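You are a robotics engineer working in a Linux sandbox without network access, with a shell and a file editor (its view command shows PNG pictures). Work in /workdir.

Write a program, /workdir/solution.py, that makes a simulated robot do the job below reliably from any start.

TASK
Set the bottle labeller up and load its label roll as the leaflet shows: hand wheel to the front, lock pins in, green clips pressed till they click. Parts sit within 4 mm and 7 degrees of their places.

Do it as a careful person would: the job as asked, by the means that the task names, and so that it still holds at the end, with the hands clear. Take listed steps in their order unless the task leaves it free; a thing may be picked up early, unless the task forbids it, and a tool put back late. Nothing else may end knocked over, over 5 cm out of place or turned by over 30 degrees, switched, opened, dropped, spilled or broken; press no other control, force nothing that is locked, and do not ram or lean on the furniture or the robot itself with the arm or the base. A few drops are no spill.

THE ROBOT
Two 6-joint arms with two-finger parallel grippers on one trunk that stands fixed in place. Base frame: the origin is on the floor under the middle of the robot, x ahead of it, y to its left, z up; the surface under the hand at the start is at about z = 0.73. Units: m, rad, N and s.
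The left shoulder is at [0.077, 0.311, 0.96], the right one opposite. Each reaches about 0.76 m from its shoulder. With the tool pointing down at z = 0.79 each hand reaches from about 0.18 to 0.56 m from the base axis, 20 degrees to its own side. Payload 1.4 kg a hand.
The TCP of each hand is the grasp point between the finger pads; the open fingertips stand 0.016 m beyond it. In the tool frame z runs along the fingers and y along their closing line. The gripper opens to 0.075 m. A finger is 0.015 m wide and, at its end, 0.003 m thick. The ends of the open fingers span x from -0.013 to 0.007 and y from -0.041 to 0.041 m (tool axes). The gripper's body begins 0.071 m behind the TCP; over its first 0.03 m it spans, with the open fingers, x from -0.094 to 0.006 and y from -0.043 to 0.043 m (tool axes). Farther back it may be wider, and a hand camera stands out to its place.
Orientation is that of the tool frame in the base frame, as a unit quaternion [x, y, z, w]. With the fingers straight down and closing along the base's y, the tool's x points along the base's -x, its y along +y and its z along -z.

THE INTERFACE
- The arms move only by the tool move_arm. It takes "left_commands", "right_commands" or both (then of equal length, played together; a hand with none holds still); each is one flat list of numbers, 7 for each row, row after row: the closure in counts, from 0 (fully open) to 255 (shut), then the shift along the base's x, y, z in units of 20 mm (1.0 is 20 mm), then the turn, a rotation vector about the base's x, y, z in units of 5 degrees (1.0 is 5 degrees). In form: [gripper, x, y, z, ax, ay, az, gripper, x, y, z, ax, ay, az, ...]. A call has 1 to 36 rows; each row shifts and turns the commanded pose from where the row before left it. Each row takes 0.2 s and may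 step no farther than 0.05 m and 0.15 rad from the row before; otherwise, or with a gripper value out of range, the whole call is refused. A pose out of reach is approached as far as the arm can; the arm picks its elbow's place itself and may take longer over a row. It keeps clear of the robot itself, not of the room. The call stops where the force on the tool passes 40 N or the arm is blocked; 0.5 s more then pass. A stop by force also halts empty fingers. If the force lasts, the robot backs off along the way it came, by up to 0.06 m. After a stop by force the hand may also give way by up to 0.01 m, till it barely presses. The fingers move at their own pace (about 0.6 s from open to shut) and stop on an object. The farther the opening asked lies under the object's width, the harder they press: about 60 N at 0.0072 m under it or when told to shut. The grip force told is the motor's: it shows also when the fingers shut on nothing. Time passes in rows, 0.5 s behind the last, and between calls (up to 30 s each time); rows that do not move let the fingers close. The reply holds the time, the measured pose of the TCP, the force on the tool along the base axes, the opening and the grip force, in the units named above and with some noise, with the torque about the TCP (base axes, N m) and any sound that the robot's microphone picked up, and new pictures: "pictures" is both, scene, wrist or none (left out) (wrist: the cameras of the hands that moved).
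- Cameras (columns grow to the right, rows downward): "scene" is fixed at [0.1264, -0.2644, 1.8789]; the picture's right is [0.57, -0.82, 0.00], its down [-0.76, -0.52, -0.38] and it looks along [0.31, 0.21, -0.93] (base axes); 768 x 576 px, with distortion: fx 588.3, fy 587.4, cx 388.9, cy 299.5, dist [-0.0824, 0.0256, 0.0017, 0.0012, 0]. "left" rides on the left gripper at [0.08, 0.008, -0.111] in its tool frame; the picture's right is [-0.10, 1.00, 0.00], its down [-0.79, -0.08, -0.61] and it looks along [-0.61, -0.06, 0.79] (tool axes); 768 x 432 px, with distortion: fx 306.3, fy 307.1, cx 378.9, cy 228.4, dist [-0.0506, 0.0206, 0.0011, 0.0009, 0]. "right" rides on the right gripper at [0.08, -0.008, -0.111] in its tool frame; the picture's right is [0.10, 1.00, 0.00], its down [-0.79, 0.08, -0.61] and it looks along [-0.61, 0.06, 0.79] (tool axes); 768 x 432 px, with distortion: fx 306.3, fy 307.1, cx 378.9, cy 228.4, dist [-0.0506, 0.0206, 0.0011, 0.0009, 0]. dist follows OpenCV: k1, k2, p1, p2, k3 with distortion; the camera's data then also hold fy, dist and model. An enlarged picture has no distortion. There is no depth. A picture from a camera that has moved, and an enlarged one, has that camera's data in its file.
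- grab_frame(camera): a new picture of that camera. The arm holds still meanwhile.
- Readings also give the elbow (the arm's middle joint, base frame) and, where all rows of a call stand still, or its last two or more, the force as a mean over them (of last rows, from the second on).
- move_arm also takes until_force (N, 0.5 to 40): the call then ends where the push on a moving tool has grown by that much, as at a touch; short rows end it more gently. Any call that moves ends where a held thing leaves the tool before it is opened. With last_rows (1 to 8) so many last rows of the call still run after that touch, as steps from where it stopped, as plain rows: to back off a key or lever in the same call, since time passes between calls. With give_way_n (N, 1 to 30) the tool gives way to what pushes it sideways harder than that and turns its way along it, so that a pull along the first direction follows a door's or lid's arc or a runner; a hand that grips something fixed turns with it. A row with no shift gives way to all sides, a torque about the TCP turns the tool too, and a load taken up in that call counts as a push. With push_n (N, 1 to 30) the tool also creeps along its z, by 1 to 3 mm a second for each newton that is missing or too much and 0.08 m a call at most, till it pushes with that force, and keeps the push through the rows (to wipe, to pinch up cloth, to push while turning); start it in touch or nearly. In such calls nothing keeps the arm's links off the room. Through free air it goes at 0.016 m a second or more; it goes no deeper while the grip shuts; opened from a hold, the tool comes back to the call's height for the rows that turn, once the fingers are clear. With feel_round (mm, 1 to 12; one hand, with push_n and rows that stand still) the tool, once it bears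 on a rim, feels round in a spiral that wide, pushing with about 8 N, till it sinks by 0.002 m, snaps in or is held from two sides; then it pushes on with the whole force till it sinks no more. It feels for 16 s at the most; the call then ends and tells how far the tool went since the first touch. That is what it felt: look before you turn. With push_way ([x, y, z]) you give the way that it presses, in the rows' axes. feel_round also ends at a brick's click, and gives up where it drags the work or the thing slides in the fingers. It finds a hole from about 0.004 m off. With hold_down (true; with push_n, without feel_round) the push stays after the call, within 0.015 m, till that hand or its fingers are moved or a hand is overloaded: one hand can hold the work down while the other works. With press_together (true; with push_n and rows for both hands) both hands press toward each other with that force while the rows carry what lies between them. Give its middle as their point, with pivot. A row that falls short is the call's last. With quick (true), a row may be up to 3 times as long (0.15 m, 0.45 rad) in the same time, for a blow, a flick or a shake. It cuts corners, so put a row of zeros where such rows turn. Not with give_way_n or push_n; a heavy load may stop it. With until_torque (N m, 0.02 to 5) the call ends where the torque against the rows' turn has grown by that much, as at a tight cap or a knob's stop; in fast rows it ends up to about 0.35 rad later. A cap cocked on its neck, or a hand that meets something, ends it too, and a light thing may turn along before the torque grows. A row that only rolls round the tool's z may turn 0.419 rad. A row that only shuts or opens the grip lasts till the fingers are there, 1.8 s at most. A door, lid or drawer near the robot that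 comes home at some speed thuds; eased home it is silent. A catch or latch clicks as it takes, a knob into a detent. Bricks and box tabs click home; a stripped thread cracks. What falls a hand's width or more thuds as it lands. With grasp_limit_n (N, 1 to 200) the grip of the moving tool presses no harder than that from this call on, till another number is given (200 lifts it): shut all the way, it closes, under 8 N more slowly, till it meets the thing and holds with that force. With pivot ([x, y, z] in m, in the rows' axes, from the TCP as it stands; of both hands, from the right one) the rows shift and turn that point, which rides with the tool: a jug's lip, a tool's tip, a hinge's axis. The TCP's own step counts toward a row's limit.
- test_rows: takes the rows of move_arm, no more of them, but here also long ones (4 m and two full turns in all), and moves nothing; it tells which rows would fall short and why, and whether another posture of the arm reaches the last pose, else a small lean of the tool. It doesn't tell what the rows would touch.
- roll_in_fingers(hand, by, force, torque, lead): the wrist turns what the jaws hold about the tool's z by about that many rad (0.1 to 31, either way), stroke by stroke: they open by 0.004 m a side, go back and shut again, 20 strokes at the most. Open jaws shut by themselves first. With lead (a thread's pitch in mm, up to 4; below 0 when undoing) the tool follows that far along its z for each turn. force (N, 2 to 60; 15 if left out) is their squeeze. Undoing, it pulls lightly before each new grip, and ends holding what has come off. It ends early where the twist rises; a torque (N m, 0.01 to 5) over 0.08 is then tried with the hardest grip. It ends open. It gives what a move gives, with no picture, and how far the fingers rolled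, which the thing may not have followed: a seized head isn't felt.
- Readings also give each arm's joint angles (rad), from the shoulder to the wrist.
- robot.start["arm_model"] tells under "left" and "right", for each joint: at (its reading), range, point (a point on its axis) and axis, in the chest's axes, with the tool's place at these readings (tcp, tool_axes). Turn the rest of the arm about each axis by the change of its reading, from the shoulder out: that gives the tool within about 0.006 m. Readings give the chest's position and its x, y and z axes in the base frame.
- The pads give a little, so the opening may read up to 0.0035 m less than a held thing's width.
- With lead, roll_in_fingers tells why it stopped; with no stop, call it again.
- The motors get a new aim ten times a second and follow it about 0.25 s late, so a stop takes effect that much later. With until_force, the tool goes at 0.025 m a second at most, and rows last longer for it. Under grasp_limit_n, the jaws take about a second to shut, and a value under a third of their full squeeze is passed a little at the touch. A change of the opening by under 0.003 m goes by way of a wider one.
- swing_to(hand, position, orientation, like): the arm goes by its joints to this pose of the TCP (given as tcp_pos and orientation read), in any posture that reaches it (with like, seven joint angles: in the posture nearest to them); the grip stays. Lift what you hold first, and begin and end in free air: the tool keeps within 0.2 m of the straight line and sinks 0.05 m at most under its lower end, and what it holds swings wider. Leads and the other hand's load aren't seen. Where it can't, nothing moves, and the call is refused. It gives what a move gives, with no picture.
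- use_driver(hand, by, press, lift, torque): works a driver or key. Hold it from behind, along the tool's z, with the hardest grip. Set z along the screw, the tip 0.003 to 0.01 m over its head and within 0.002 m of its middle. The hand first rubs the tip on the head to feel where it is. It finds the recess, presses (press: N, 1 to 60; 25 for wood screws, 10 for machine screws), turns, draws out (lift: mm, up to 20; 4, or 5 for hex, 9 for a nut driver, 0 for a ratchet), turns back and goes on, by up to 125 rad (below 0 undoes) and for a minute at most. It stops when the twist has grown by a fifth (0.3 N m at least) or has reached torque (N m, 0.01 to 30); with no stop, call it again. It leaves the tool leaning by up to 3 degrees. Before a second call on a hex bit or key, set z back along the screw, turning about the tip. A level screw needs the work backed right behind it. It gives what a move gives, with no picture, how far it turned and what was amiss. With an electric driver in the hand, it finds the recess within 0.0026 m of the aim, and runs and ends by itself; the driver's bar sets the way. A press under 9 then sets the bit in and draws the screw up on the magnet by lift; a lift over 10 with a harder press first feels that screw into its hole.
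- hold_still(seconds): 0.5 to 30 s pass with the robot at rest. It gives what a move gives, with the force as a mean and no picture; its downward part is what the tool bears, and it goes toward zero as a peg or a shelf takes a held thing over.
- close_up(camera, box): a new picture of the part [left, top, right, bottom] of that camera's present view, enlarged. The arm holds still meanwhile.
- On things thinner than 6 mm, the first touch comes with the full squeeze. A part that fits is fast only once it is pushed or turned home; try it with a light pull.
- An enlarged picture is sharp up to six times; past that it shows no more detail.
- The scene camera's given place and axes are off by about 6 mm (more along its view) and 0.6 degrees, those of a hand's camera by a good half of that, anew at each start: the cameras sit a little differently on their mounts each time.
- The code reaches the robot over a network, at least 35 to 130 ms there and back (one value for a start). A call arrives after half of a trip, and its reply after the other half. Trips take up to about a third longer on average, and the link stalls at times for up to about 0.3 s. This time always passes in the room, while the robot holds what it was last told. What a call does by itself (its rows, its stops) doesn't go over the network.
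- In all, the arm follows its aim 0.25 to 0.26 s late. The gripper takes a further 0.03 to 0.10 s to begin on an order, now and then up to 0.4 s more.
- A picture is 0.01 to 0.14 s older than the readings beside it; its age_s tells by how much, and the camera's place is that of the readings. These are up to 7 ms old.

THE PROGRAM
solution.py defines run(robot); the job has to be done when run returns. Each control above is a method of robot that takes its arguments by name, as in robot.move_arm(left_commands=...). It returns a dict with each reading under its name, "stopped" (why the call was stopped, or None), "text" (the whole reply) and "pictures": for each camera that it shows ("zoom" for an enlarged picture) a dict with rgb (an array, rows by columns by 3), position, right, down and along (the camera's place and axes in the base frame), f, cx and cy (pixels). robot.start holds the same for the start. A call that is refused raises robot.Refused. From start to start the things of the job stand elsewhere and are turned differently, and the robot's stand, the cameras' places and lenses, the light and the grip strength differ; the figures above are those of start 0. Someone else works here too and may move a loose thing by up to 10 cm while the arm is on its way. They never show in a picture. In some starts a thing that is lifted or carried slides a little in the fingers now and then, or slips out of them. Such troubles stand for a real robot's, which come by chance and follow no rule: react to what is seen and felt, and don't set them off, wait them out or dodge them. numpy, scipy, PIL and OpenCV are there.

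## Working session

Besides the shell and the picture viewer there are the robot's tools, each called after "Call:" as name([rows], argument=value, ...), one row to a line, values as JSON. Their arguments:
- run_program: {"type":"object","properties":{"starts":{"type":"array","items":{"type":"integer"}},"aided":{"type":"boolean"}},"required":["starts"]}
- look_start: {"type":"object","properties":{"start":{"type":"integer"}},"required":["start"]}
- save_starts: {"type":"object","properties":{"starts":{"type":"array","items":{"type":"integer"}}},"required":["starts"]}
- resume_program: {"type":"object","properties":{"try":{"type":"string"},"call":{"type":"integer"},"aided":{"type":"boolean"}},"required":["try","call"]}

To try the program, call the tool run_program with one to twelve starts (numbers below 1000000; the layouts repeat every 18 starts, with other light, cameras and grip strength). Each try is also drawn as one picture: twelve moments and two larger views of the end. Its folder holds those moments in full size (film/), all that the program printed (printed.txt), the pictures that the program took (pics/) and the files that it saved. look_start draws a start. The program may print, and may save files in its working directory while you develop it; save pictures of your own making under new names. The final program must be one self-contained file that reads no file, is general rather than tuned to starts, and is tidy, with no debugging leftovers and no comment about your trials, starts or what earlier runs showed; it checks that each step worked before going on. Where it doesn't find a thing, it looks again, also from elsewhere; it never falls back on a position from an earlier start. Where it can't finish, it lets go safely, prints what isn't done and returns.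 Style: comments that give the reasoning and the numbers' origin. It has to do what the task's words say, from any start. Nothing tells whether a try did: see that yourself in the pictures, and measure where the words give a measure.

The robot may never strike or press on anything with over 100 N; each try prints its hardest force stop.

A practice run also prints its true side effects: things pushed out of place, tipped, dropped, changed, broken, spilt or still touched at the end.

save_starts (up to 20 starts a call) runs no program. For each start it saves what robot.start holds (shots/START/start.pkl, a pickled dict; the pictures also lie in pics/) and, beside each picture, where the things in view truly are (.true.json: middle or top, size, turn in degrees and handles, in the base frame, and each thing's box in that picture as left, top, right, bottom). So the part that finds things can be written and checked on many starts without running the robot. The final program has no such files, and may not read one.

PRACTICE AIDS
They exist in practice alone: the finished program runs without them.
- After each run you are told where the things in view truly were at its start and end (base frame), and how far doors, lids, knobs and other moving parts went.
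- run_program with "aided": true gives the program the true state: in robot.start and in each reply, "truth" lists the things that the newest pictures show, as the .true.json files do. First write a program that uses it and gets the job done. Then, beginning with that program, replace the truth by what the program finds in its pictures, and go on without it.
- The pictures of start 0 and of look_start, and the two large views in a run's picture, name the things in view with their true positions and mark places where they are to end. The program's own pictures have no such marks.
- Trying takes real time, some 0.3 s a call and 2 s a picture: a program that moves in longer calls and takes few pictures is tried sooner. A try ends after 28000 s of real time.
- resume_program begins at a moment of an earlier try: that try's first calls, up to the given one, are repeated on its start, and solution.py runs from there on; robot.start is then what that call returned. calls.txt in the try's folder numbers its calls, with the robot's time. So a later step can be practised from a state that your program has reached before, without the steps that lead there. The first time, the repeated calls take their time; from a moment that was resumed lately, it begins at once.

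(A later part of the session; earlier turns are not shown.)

View /workdir/pics/leaf.png

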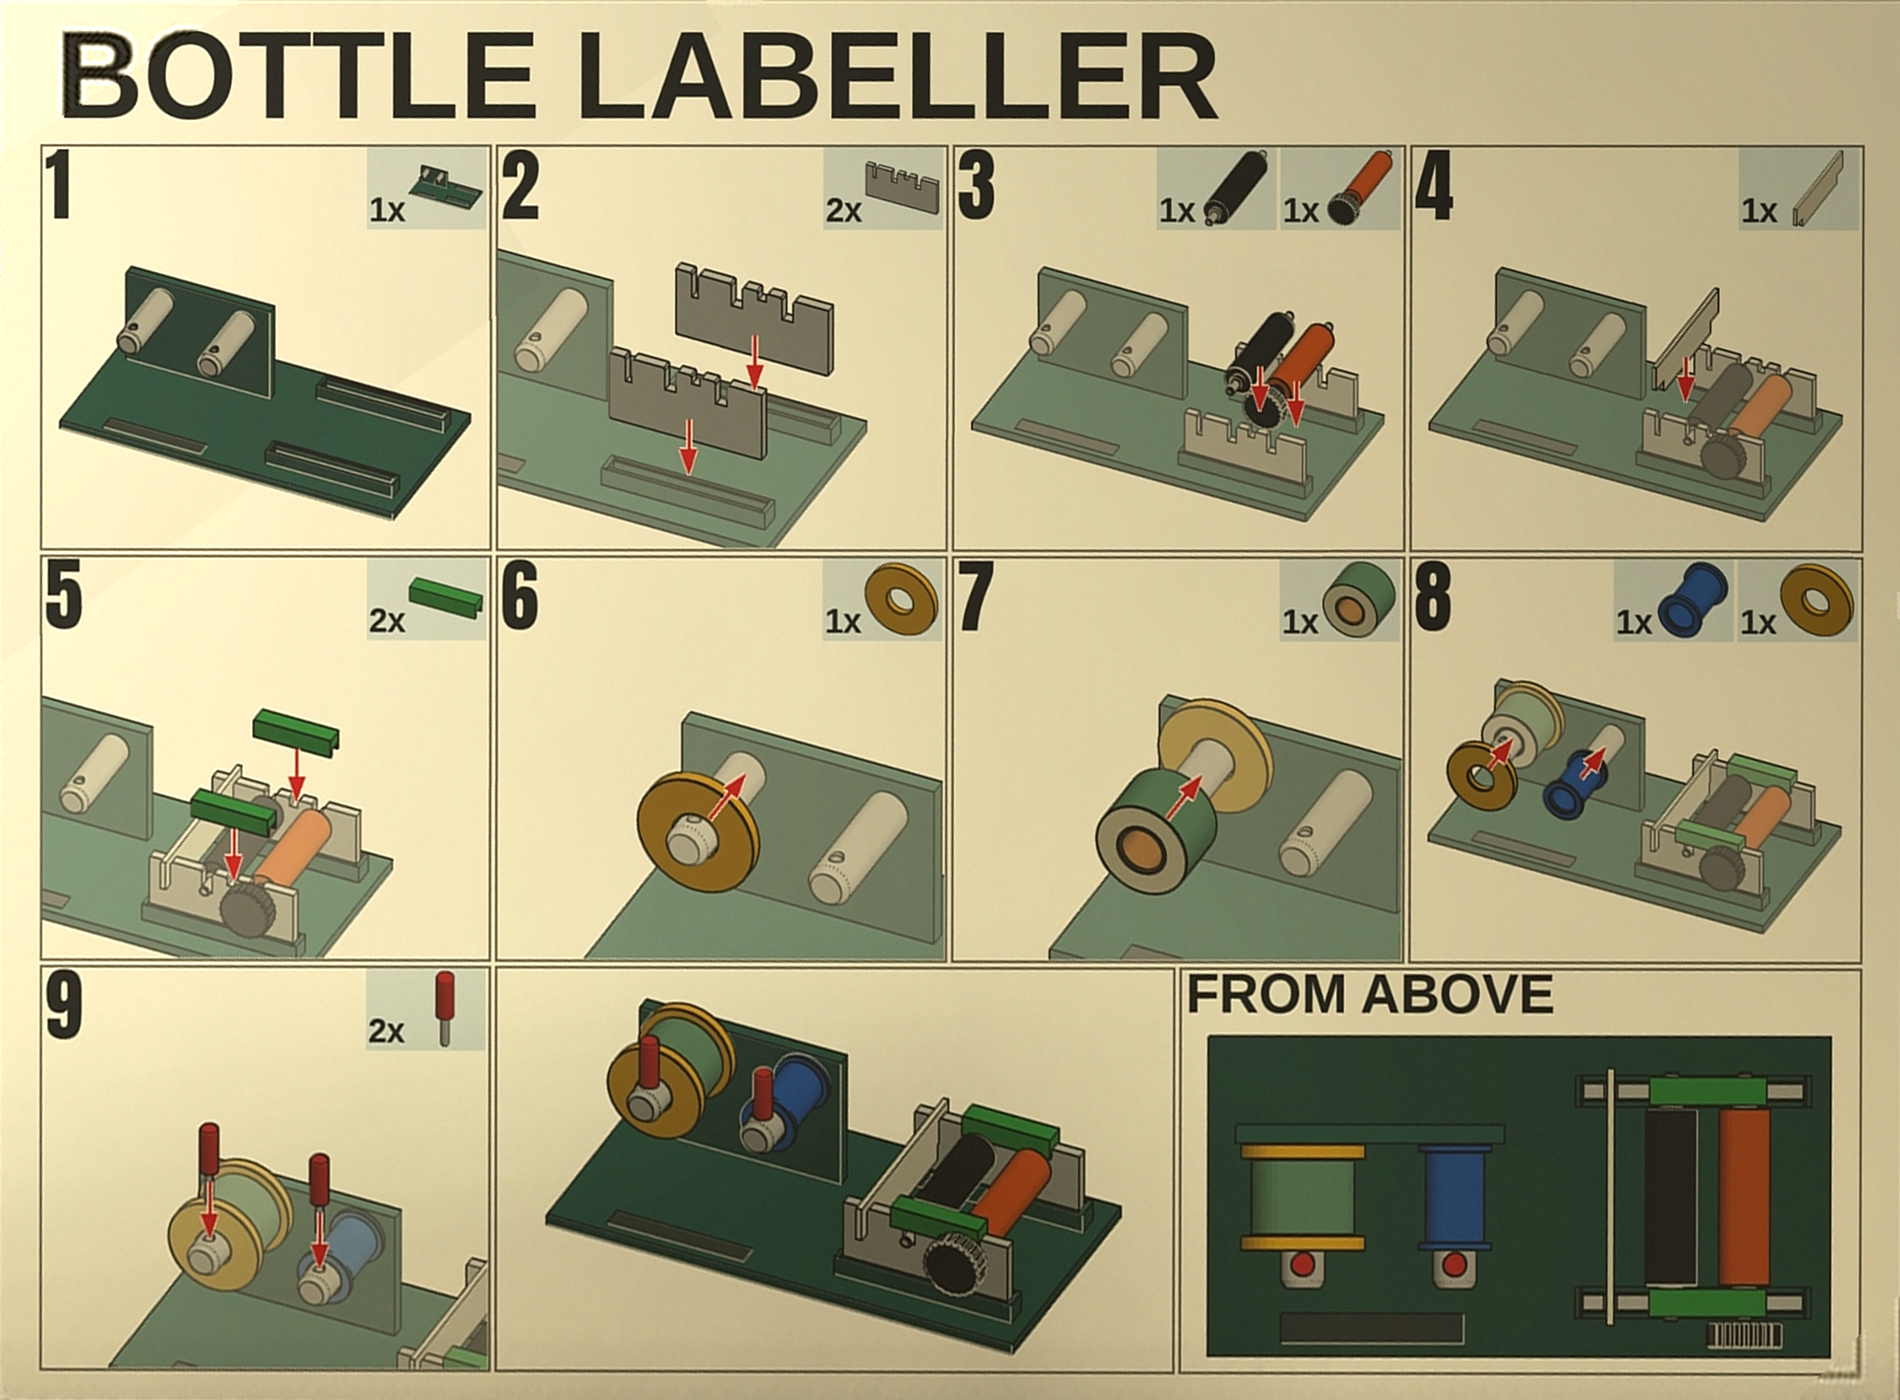

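```bash
cd /workdir; cat > mont.py <<'EOF'
import numpy as np, cv2, json, pickle
ims=[]
for s in range(18):
    d=pickle.load(open(f'shots/{s}/start.pkl','rb'))
    im=d['pictures']['scene']['rgb'][:,:,::-1].copy()
    cv2.putText(im,str(s),(10,40),0,1.3,(0,255,255),2)
    ims.append(im)
    p=d['pictures']['scene']
    print('S',s,np.round(p['position'],3),np.round(p['along'],2),np.round(p['right'],2),p['f'], d['left_tcp_pos'], d['chest position'])
for k in range(3):
    M=np.vstack([np.hstack(ims[k*6+r*2:k*6+r*2+2]) for r in range(3)])
    cv2.imwrite(f'pics/m{k}.png',M)
for s in range(18):
    T=json.load(open(f'shots/{s}/pics/000_scene.true.json'))['things']
    print(s,'; '.join(f"{t['name'].split()[-1] if 'roller' not in t['name'] else t['name'][:6]} {t['centre'][0]:.3f},{t['centre'][1]:.3f},{t['centre'][2]:.3f} {t.get('yaw',0):.0f}/{t.get('tilt',0)}" for t in T))
EOF
python3 mont.py
```

```text
S 0 [ 0.126 -0.264  1.879] [ 0.31  0.21 -0.93] [ 0.57 -0.82  0.  ] 588.3 [0.26, 0.4605, 0.9617] [-0.0001, 0.0001, 0.9601]
S 1 [0.13  0.037 1.883] [ 0.28 -0.13 -0.95] [-0.42 -0.91  0.  ] 562.5 [0.3134, 0.1216, 0.9913] [0.0, 0.0001, 0.9599]
S 2 [ 0.279 -0.29   1.904] [ 0.14  0.17 -0.98] [ 0.78 -0.63  0.  ] 532.5 [0.2913, 0.4105, 0.9631] [0.0, -0.0, 0.96]
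S 3 [0.234 0.657 1.988] [ 0.19 -0.52 -0.83] [-0.94 -0.34  0.  ] 658.3 [0.2739, -0.0069, 0.9667] [0.0001, 0.0001, 0.96]
S 4 [-0.109 -0.2    2.229] [ 0.39  0.08 -0.92] [ 0.2  -0.98  0.  ] 733.5 [0.2743, 0.0272, 0.9653] [0.0001, -0.0002, 0.9601]
S 5 [ 0.191 -0.182  1.936] [ 0.21  0.06 -0.98] [ 0.29 -0.96  0.  ] 532.2 [0.2891, 0.4105, 0.961] [0.0003, 0.0001, 0.96]
S 6 [ 0.151 -0.29   1.853] [ 0.29  0.25 -0.92] [ 0.65 -0.76  0.  ] 544.7 [0.2519, 0.4746, 0.96] [0.0002, 0.0, 0.9599]
S 7 [-0.186  0.629  1.949] [ 0.43 -0.47 -0.77] [-0.73 -0.68  0.  ] 724.3 [0.3141, 0.1135, 0.964] [-0.0, 0.0001, 0.9598]
S 8 [-0.062  1.11   2.151] [ 0.28 -0.63 -0.73] [-0.91 -0.41  0.  ] 733.5 [0.2737, 0.4421, 0.9979] [0.0, 0.0, 0.96]
S 9 [0.118 0.891 1.125] [ 0.41 -0.85 -0.32] [-0.9  -0.44  0.  ] 683.8 [0.3511, 0.1807, 0.9637] [0.0003, -0.0, 0.9599]
S 10 [0.011 0.417 1.741] [ 0.38 -0.41 -0.83] [-0.74 -0.68  0.  ] 529.0 [0.3178, 0.0986, 0.9654] [0.0001, -0.0, 0.9599]
S 11 [0.263 0.722 1.508] [ 0.14 -0.72 -0.68] [-0.98 -0.19  0.  ] 568.2 [0.2916, 0.4105, 0.9611] [0.0001, 0.0001, 0.9601]
S 12 [-0.181  0.488  1.982] [ 0.46 -0.39 -0.79] [-0.65 -0.76  0.  ] 719.6 [0.2743, 0.0036, 0.9661] [-0.0001, -0.0, 0.9599]
S 13 [ 0.274 -0.186  1.949] [ 0.1   0.01 -0.99] [ 0.14 -0.99  0.  ] 515.1 [0.2954, 0.3969, 0.9604] [0.0001, -0.0001, 0.96]
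S 14 [0.281 0.759 1.59 ] [ 0.06 -0.66 -0.75] [-1.   -0.08  0.  ] 559.9 [0.2579, 0.4612, 0.961] [0.0, 0.0001, 0.9598]
S 15 [ 0.103 -0.597  1.774] [ 0.31  0.36 -0.88] [ 0.75 -0.66  0.  ] 528.2 [0.2991, 0.3899, 0.9817] [-0.0, -0.0001, 0.9599]
S 16 [0.203 0.143 1.954] [ 0.22 -0.26 -0.94] [-0.76 -0.65  0.  ] 549.8 [0.2815, 0.4314, 1.0044] [0.0001, 0.0, 0.9598]
S 17 [ 0.248 -0.058  1.942] [ 0.16 -0.02 -0.99] [-0.15 -0.99  0.  ] 607.1 [0.2941, 0.4024, 0.9621] [0.0001, 0.0001, 0.96]
0 disc 0.345,0.457,0.772 -91/0; disc 0.425,0.456,0.772 -91/0; roll 0.363,0.352,0.766 -91/0; spool 0.585,0.304,0.755 19/8; pin 0.535,0.479,0.770 -91/0; pin 0.535,0.424,0.770 -91/0; plate 0.500,-0.280,0.765 -90/0; plate 0.558,-0.280,0.765 -90/0; orange 0.391,-0.275,0.755 -85/3; black  0.392,-0.386,0.744 110/0; plate 0.380,-0.173,0.756 -90/0; clip 0.500,-0.177,0.745 -90/0; clip 0.558,-0.177,0.745 -90/0; board 0.449,0.406,0.748 -91/0; cloth 0.380,0.673,0.755 0/0; roller 0.440,-0.245,0.740 -90/0
1 disc 0.389,0.324,0.772 -87/0; disc 0.469,0.327,0.772 -87/0; roll 0.489,0.235,0.767 -153/98; spool 0.340,0.108,0.750 167/0; pin 0.578,0.357,0.770 -87/0; pin 0.580,0.302,0.770 -87/0; plate 0.550,-0.380,0.765 -90/0; plate 0.608,-0.380,0.765 -90/0; orange 0.480,-0.450,0.752 155/6; black  0.351,-0.050,0.744 19/0; plate 0.430,-0.273,0.756 -90/0; clip 0.550,-0.277,0.745 -90/0; clip 0.614,-0.247,0.745 59/0; base 0.520,-0.025,0.782 -90/0; board 0.496,0.278,0.748 -87/0; roller 0.490,-0.345,0.740 -90/0
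2 disc 0.387,0.361,0.772 -93/0; disc 0.467,0.357,0.772 -93/0; roll 0.424,0.304,0.766 -86/1; spool 0.377,0.050,0.750 -58/0; pin 0.578,0.376,0.770 -93/0; pin 0.575,0.321,0.770 -93/0; plate 0.539,-0.378,0.765 -88/0; plate 0.597,-0.376,0.765 -88/0; orange 0.654,-0.415,0.747 -2/3; black  0.452,-0.444,0.752 103/0; plate 0.414,-0.276,0.756 -88/0; clip 0.534,-0.275,0.745 -88/0; clip 0.592,-0.273,0.745 -88/0; cloth 0.430,0.573,0.755 0/0; board 0.489,0.305,0.748 -93/0; tray 0.520,0.570,0.742 -90/0
3 disc 0.428,0.287,0.772 -94/0; disc 0.508,0.281,0.772 -94/0; roll 0.467,0.175,0.766 66/2; spool 0.370,-0.001,0.750 -44/0; pin 0.619,0.297,0.770 -94/0; pin 0.615,0.242,0.770 -94/0; plate 0.550,-0.480,0.765 -90/0; plate 0.608,-0.480,0.765 -90/0; orange 0.394,-0.592,0.747 -54/3; black  0.318,-0.442,0.744 0/0; plate 0.430,-0.373,0.756 -90/0; clip 0.539,-0.345,0.745 77/0; clip 0.615,-0.351,0.745 135/0; base 0.520,-0.125,0.782 -90/0; roller 0.490,-0.445,0.740 -90/0; board 0.529,0.229,0.748 -94/0
4 disc 0.427,0.367,0.772 -88/0; disc 0.507,0.370,0.772 -88/0; roll 0.495,0.259,0.766 -50/0; spool 0.331,0.050,0.750 -60/0; pin 0.616,0.400,0.770 -88/0; pin 0.618,0.345,0.770 -88/0; plate 0.550,-0.380,0.765 -90/0; plate 0.608,-0.380,0.765 -90/0; orange 0.460,-0.456,0.752 -55/3; black  0.372,-0.340,0.757 90/10; plate 0.430,-0.273,0.756 -90/0; clip 0.550,-0.277,0.745 -90/0; clip 0.608,-0.277,0.745 -90/0; base 0.520,-0.025,0.782 -90/0; roller 0.490,-0.345,0.740 -90/0
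5 disc 0.401,0.285,0.772 -95/0; disc 0.481,0.278,0.772 -95/0; roll 0.413,0.178,0.766 -95/0; spool 0.613,0.185,0.758 150/0; pin 0.592,0.295,0.770 -95/0; pin 0.588,0.240,0.770 -95/0; plate 0.550,-0.480,0.765 -90/0; plate 0.608,-0.480,0.765 -90/0; orange 0.382,-0.590,0.750 -169/7; black  0.386,-0.229,0.744 18/0; plate 0.430,-0.373,0.756 -90/0; clip 0.554,-0.354,0.745 -107/0; clip 0.608,-0.377,0.745 -90/0; cloth 0.430,0.473,0.755 0/0; tray 0.520,0.470,0.742 -90/0; board 0.502,0.227,0.748 -95/0
6 disc 0.335,0.445,0.772 -90/0; disc 0.415,0.445,0.772 -90/0; roll 0.396,0.377,0.766 -177/0; spool 0.644,0.353,0.750 -44/0; pin 0.525,0.470,0.770 -90/0; pin 0.525,0.415,0.770 -90/0; plate 0.502,-0.280,0.765 -87/0; plate 0.560,-0.277,0.765 -87/0; orange 0.450,-0.384,0.751 140/179; black  0.380,-0.242,0.760 -87/0; plate 0.377,-0.179,0.756 -87/0; clip 0.497,-0.177,0.745 -87/0; clip 0.555,-0.174,0.745 -87/0; board 0.440,0.395,0.748 -90/0; cloth 0.380,0.673,0.755 0/0; roller 0.440,-0.248,0.740 -87/0
7 disc 0.382,0.361,0.772 -94/0; disc 0.462,0.356,0.772 -94/0; roll 0.395,0.255,0.766 -94/0; spool 0.515,0.329,0.758 -166/0; pin 0.573,0.374,0.770 -94/0; pin 0.570,0.319,0.770 -94/0; plate 0.550,-0.380,0.765 -90/0; plate 0.608,-0.380,0.765 -90/0; orange 0.410,-0.479,0.751 -25/1; black  0.344,-0.177,0.744 -33/0; plate 0.430,-0.273,0.756 -90/0; clip 0.550,-0.277,0.745 -90/0; clip 0.608,-0.277,0.745 -90/0; base 0.520,-0.025,0.782 -90/0; board 0.484,0.305,0.748 -94/0; roller 0.490,-0.345,0.740 -90/0
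8 disc 0.389,0.404,0.772 -90/0; disc 0.469,0.404,0.772 -90/0; roll 0.447,0.305,0.766 -97/0; spool 0.339,0.305,0.754 73/9; pin 0.579,0.430,0.770 -90/0; pin 0.580,0.375,0.770 -90/0; plate 0.550,-0.330,0.765 -90/0; plate 0.608,-0.330,0.765 -90/0; orange 0.428,-0.357,0.760 -90/0; black  0.470,-0.445,0.744 66/0; plate 0.430,-0.223,0.756 -90/0; clip 0.550,-0.227,0.745 -90/0; clip 0.608,-0.227,0.745 -90/0; cloth 0.430,0.623,0.755 0/0; board 0.495,0.355,0.748 -90/0; roller 0.490,-0.295,0.740 -90/0
9 disc 0.385,0.407,0.772 -98/0; disc 0.465,0.395,0.772 -98/0; roll 0.437,0.276,0.766 74/0; spool 0.650,0.424,0.754 95/9; pin 0.577,0.404,0.770 -98/0; pin 0.569,0.349,0.770 -98/0; plate 0.549,-0.330,0.765 -89/0; plate 0.607,-0.329,0.765 -89/0; orange 0.488,-0.449,0.750 165/7; black  0.375,-0.113,0.744 92/49; plate 0.427,-0.225,0.756 -89/0; clip 0.548,-0.227,0.745 -89/0; clip 0.591,-0.197,0.745 -77/0; base 0.520,0.025,0.782 -90/0; board 0.482,0.342,0.748 -98/0; roller 0.489,-0.296,0.740 -89/0
10 disc 0.397,0.367,0.772 -93/0; disc 0.477,0.362,0.772 -93/0; roll 0.411,0.261,0.766 -93/0; spool 0.351,0.264,0.758 -6/0; pin 0.588,0.380,0.770 -93/0; pin 0.585,0.325,0.770 -93/0; plate 0.548,-0.378,0.765 -88/0; plate 0.606,-0.376,0.765 -88/0; orange 0.358,-0.443,0.752 -138/0; black  0.374,-0.115,0.744 15/0; plate 0.423,-0.276,0.756 -88/0; clip 0.537,-0.264,0.745 -134/0; clip 0.601,-0.273,0.745 -88/0; base 0.520,-0.025,0.782 -90/0; board 0.499,0.311,0.748 -93/0; roller 0.486,-0.346,0.740 -88/0
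11 disc 0.386,0.367,0.772 -88/0; disc 0.466,0.369,0.772 -88/0; roll 0.468,0.256,0.766 88/0; spool 0.370,0.083,0.750 93/0; pin 0.575,0.397,0.770 -88/0; pin 0.576,0.342,0.770 -88/0; plate 0.550,-0.380,0.765 -90/0; plate 0.608,-0.380,0.765 -90/0; orange 0.345,-0.406,0.752 0/0; black  0.516,-0.498,0.744 96/0; plate 0.430,-0.273,0.756 -90/0; clip 0.539,-0.262,0.745 -127/0; clip 0.608,-0.277,0.745 -90/0; cloth 0.430,0.573,0.755 0/0; board 0.492,0.319,0.748 -88/0; roller 0.490,-0.345,0.740 -90/0
12 disc 0.401,0.297,0.772 -88/0; disc 0.481,0.300,0.772 -88/0; roll 0.479,0.222,0.766 -11/0; spool 0.346,0.193,0.754 140/134; pin 0.590,0.329,0.770 -88/0; pin 0.592,0.274,0.770 -88/0; plate 0.550,-0.430,0.765 -90/0; plate 0.608,-0.430,0.765 -90/0; orange 0.382,-0.423,0.752 -85/0; black  0.394,-0.519,0.744 -92/0; plate 0.430,-0.323,0.756 -90/0; clip 0.550,-0.327,0.745 -90/0; clip 0.608,-0.327,0.745 -90/0; base 0.520,-0.075,0.782 -90/0; board 0.507,0.251,0.748 -88/0; roller 0.490,-0.395,0.740 -90/0
13 disc 0.387,0.252,0.772 -89/0; disc 0.467,0.253,0.772 -89/0; roll 0.409,0.147,0.766 -89/0; spool 0.481,0.156,0.758 -61/0; pin 0.577,0.280,0.770 -89/0; pin 0.578,0.225,0.770 -89/0; plate 0.536,-0.482,0.765 -88/0; plate 0.594,-0.480,0.765 -88/0; orange 0.443,-0.560,0.752 30/69; black  0.363,-0.296,0.744 176/0; plate 0.413,-0.378,0.756 -88/0; clip 0.533,-0.379,0.745 -88/0; clip 0.591,-0.377,0.745 -88/0; cloth 0.430,0.473,0.755 0/0; tray 0.520,0.470,0.742 -90/0; board 0.493,0.203,0.748 -89/0
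14 disc 0.352,0.443,0.772 -88/0; disc 0.432,0.445,0.772 -88/0; roll 0.428,0.364,0.766 -28/0; spool 0.309,0.193,0.750 71/0; pin 0.541,0.474,0.770 -88/0; pin 0.543,0.419,0.770 -88/0; plate 0.498,-0.281,0.765 -90/0; plate 0.556,-0.282,0.765 -90/0; orange 0.378,-0.370,0.751 -18/1; black  0.378,-0.238,0.760 -90/0; plate 0.378,-0.174,0.756 -90/0; clip 0.498,-0.178,0.745 -90/0; clip 0.556,-0.179,0.745 -90/0; board 0.459,0.396,0.748 -88/0; cloth 0.380,0.673,0.755 0/0; tray 0.470,0.670,0.742 -90/0
15 disc 0.400,0.302,0.772 -89/0; disc 0.480,0.303,0.772 -89/0; roll 0.482,0.219,0.766 138/0; spool 0.377,0.055,0.750 6/0; pin 0.590,0.329,0.770 -89/0; pin 0.591,0.274,0.770 -89/0; plate 0.554,-0.427,0.765 -86/0; plate 0.611,-0.424,0.765 -86/0; orange 0.434,-0.462,0.760 -86/0; black  0.401,-0.531,0.744 -91/22; plate 0.427,-0.329,0.756 -86/0; clip 0.552,-0.311,0.745 50/0; clip 0.605,-0.321,0.745 -86/0; cloth 0.430,0.523,0.755 0/0; roller 0.491,-0.396,0.740 -86/0; board 0.506,0.253,0.748 -89/0
16 disc 0.400,0.320,0.772 -90/0; disc 0.480,0.320,0.772 -90/0; roll 0.420,0.215,0.766 -90/0; spool 0.504,0.202,0.758 -150/0; pin 0.590,0.345,0.770 -90/0; pin 0.590,0.290,0.770 -90/0; plate 0.550,-0.380,0.765 -90/0; plate 0.608,-0.380,0.765 -90/0; orange 0.423,-0.459,0.750 -103/7; black  0.320,-0.290,0.744 3/0; plate 0.430,-0.273,0.756 -90/0; clip 0.545,-0.258,0.745 -113/0; clip 0.608,-0.277,0.745 -90/0; cloth 0.430,0.573,0.755 0/0; roller 0.490,-0.345,0.740 -90/0; tray 0.520,0.570,0.742 -90/0
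17 disc 0.384,0.225,0.772 -92/0; disc 0.464,0.222,0.772 -92/0; roll 0.434,0.119,0.766 97/0; spool 0.557,0.323,0.750 82/0; pin 0.575,0.243,0.770 -92/0; pin 0.573,0.188,0.770 -92/0; plate 0.573,-0.482,0.765 -86/0; plate 0.630,-0.478,0.765 -86/0; orange 0.411,-0.596,0.751 -44/2; black  0.450,-0.447,0.760 -86/0; plate 0.445,-0.383,0.756 -86/0; clip 0.584,-0.374,0.745 -107/0; clip 0.623,-0.375,0.745 -86/0; cloth 0.430,0.473,0.755 0/0; tray 0.520,0.470,0.742 -90/0; roller 0.510,-0.451,0.740 -86/0
```

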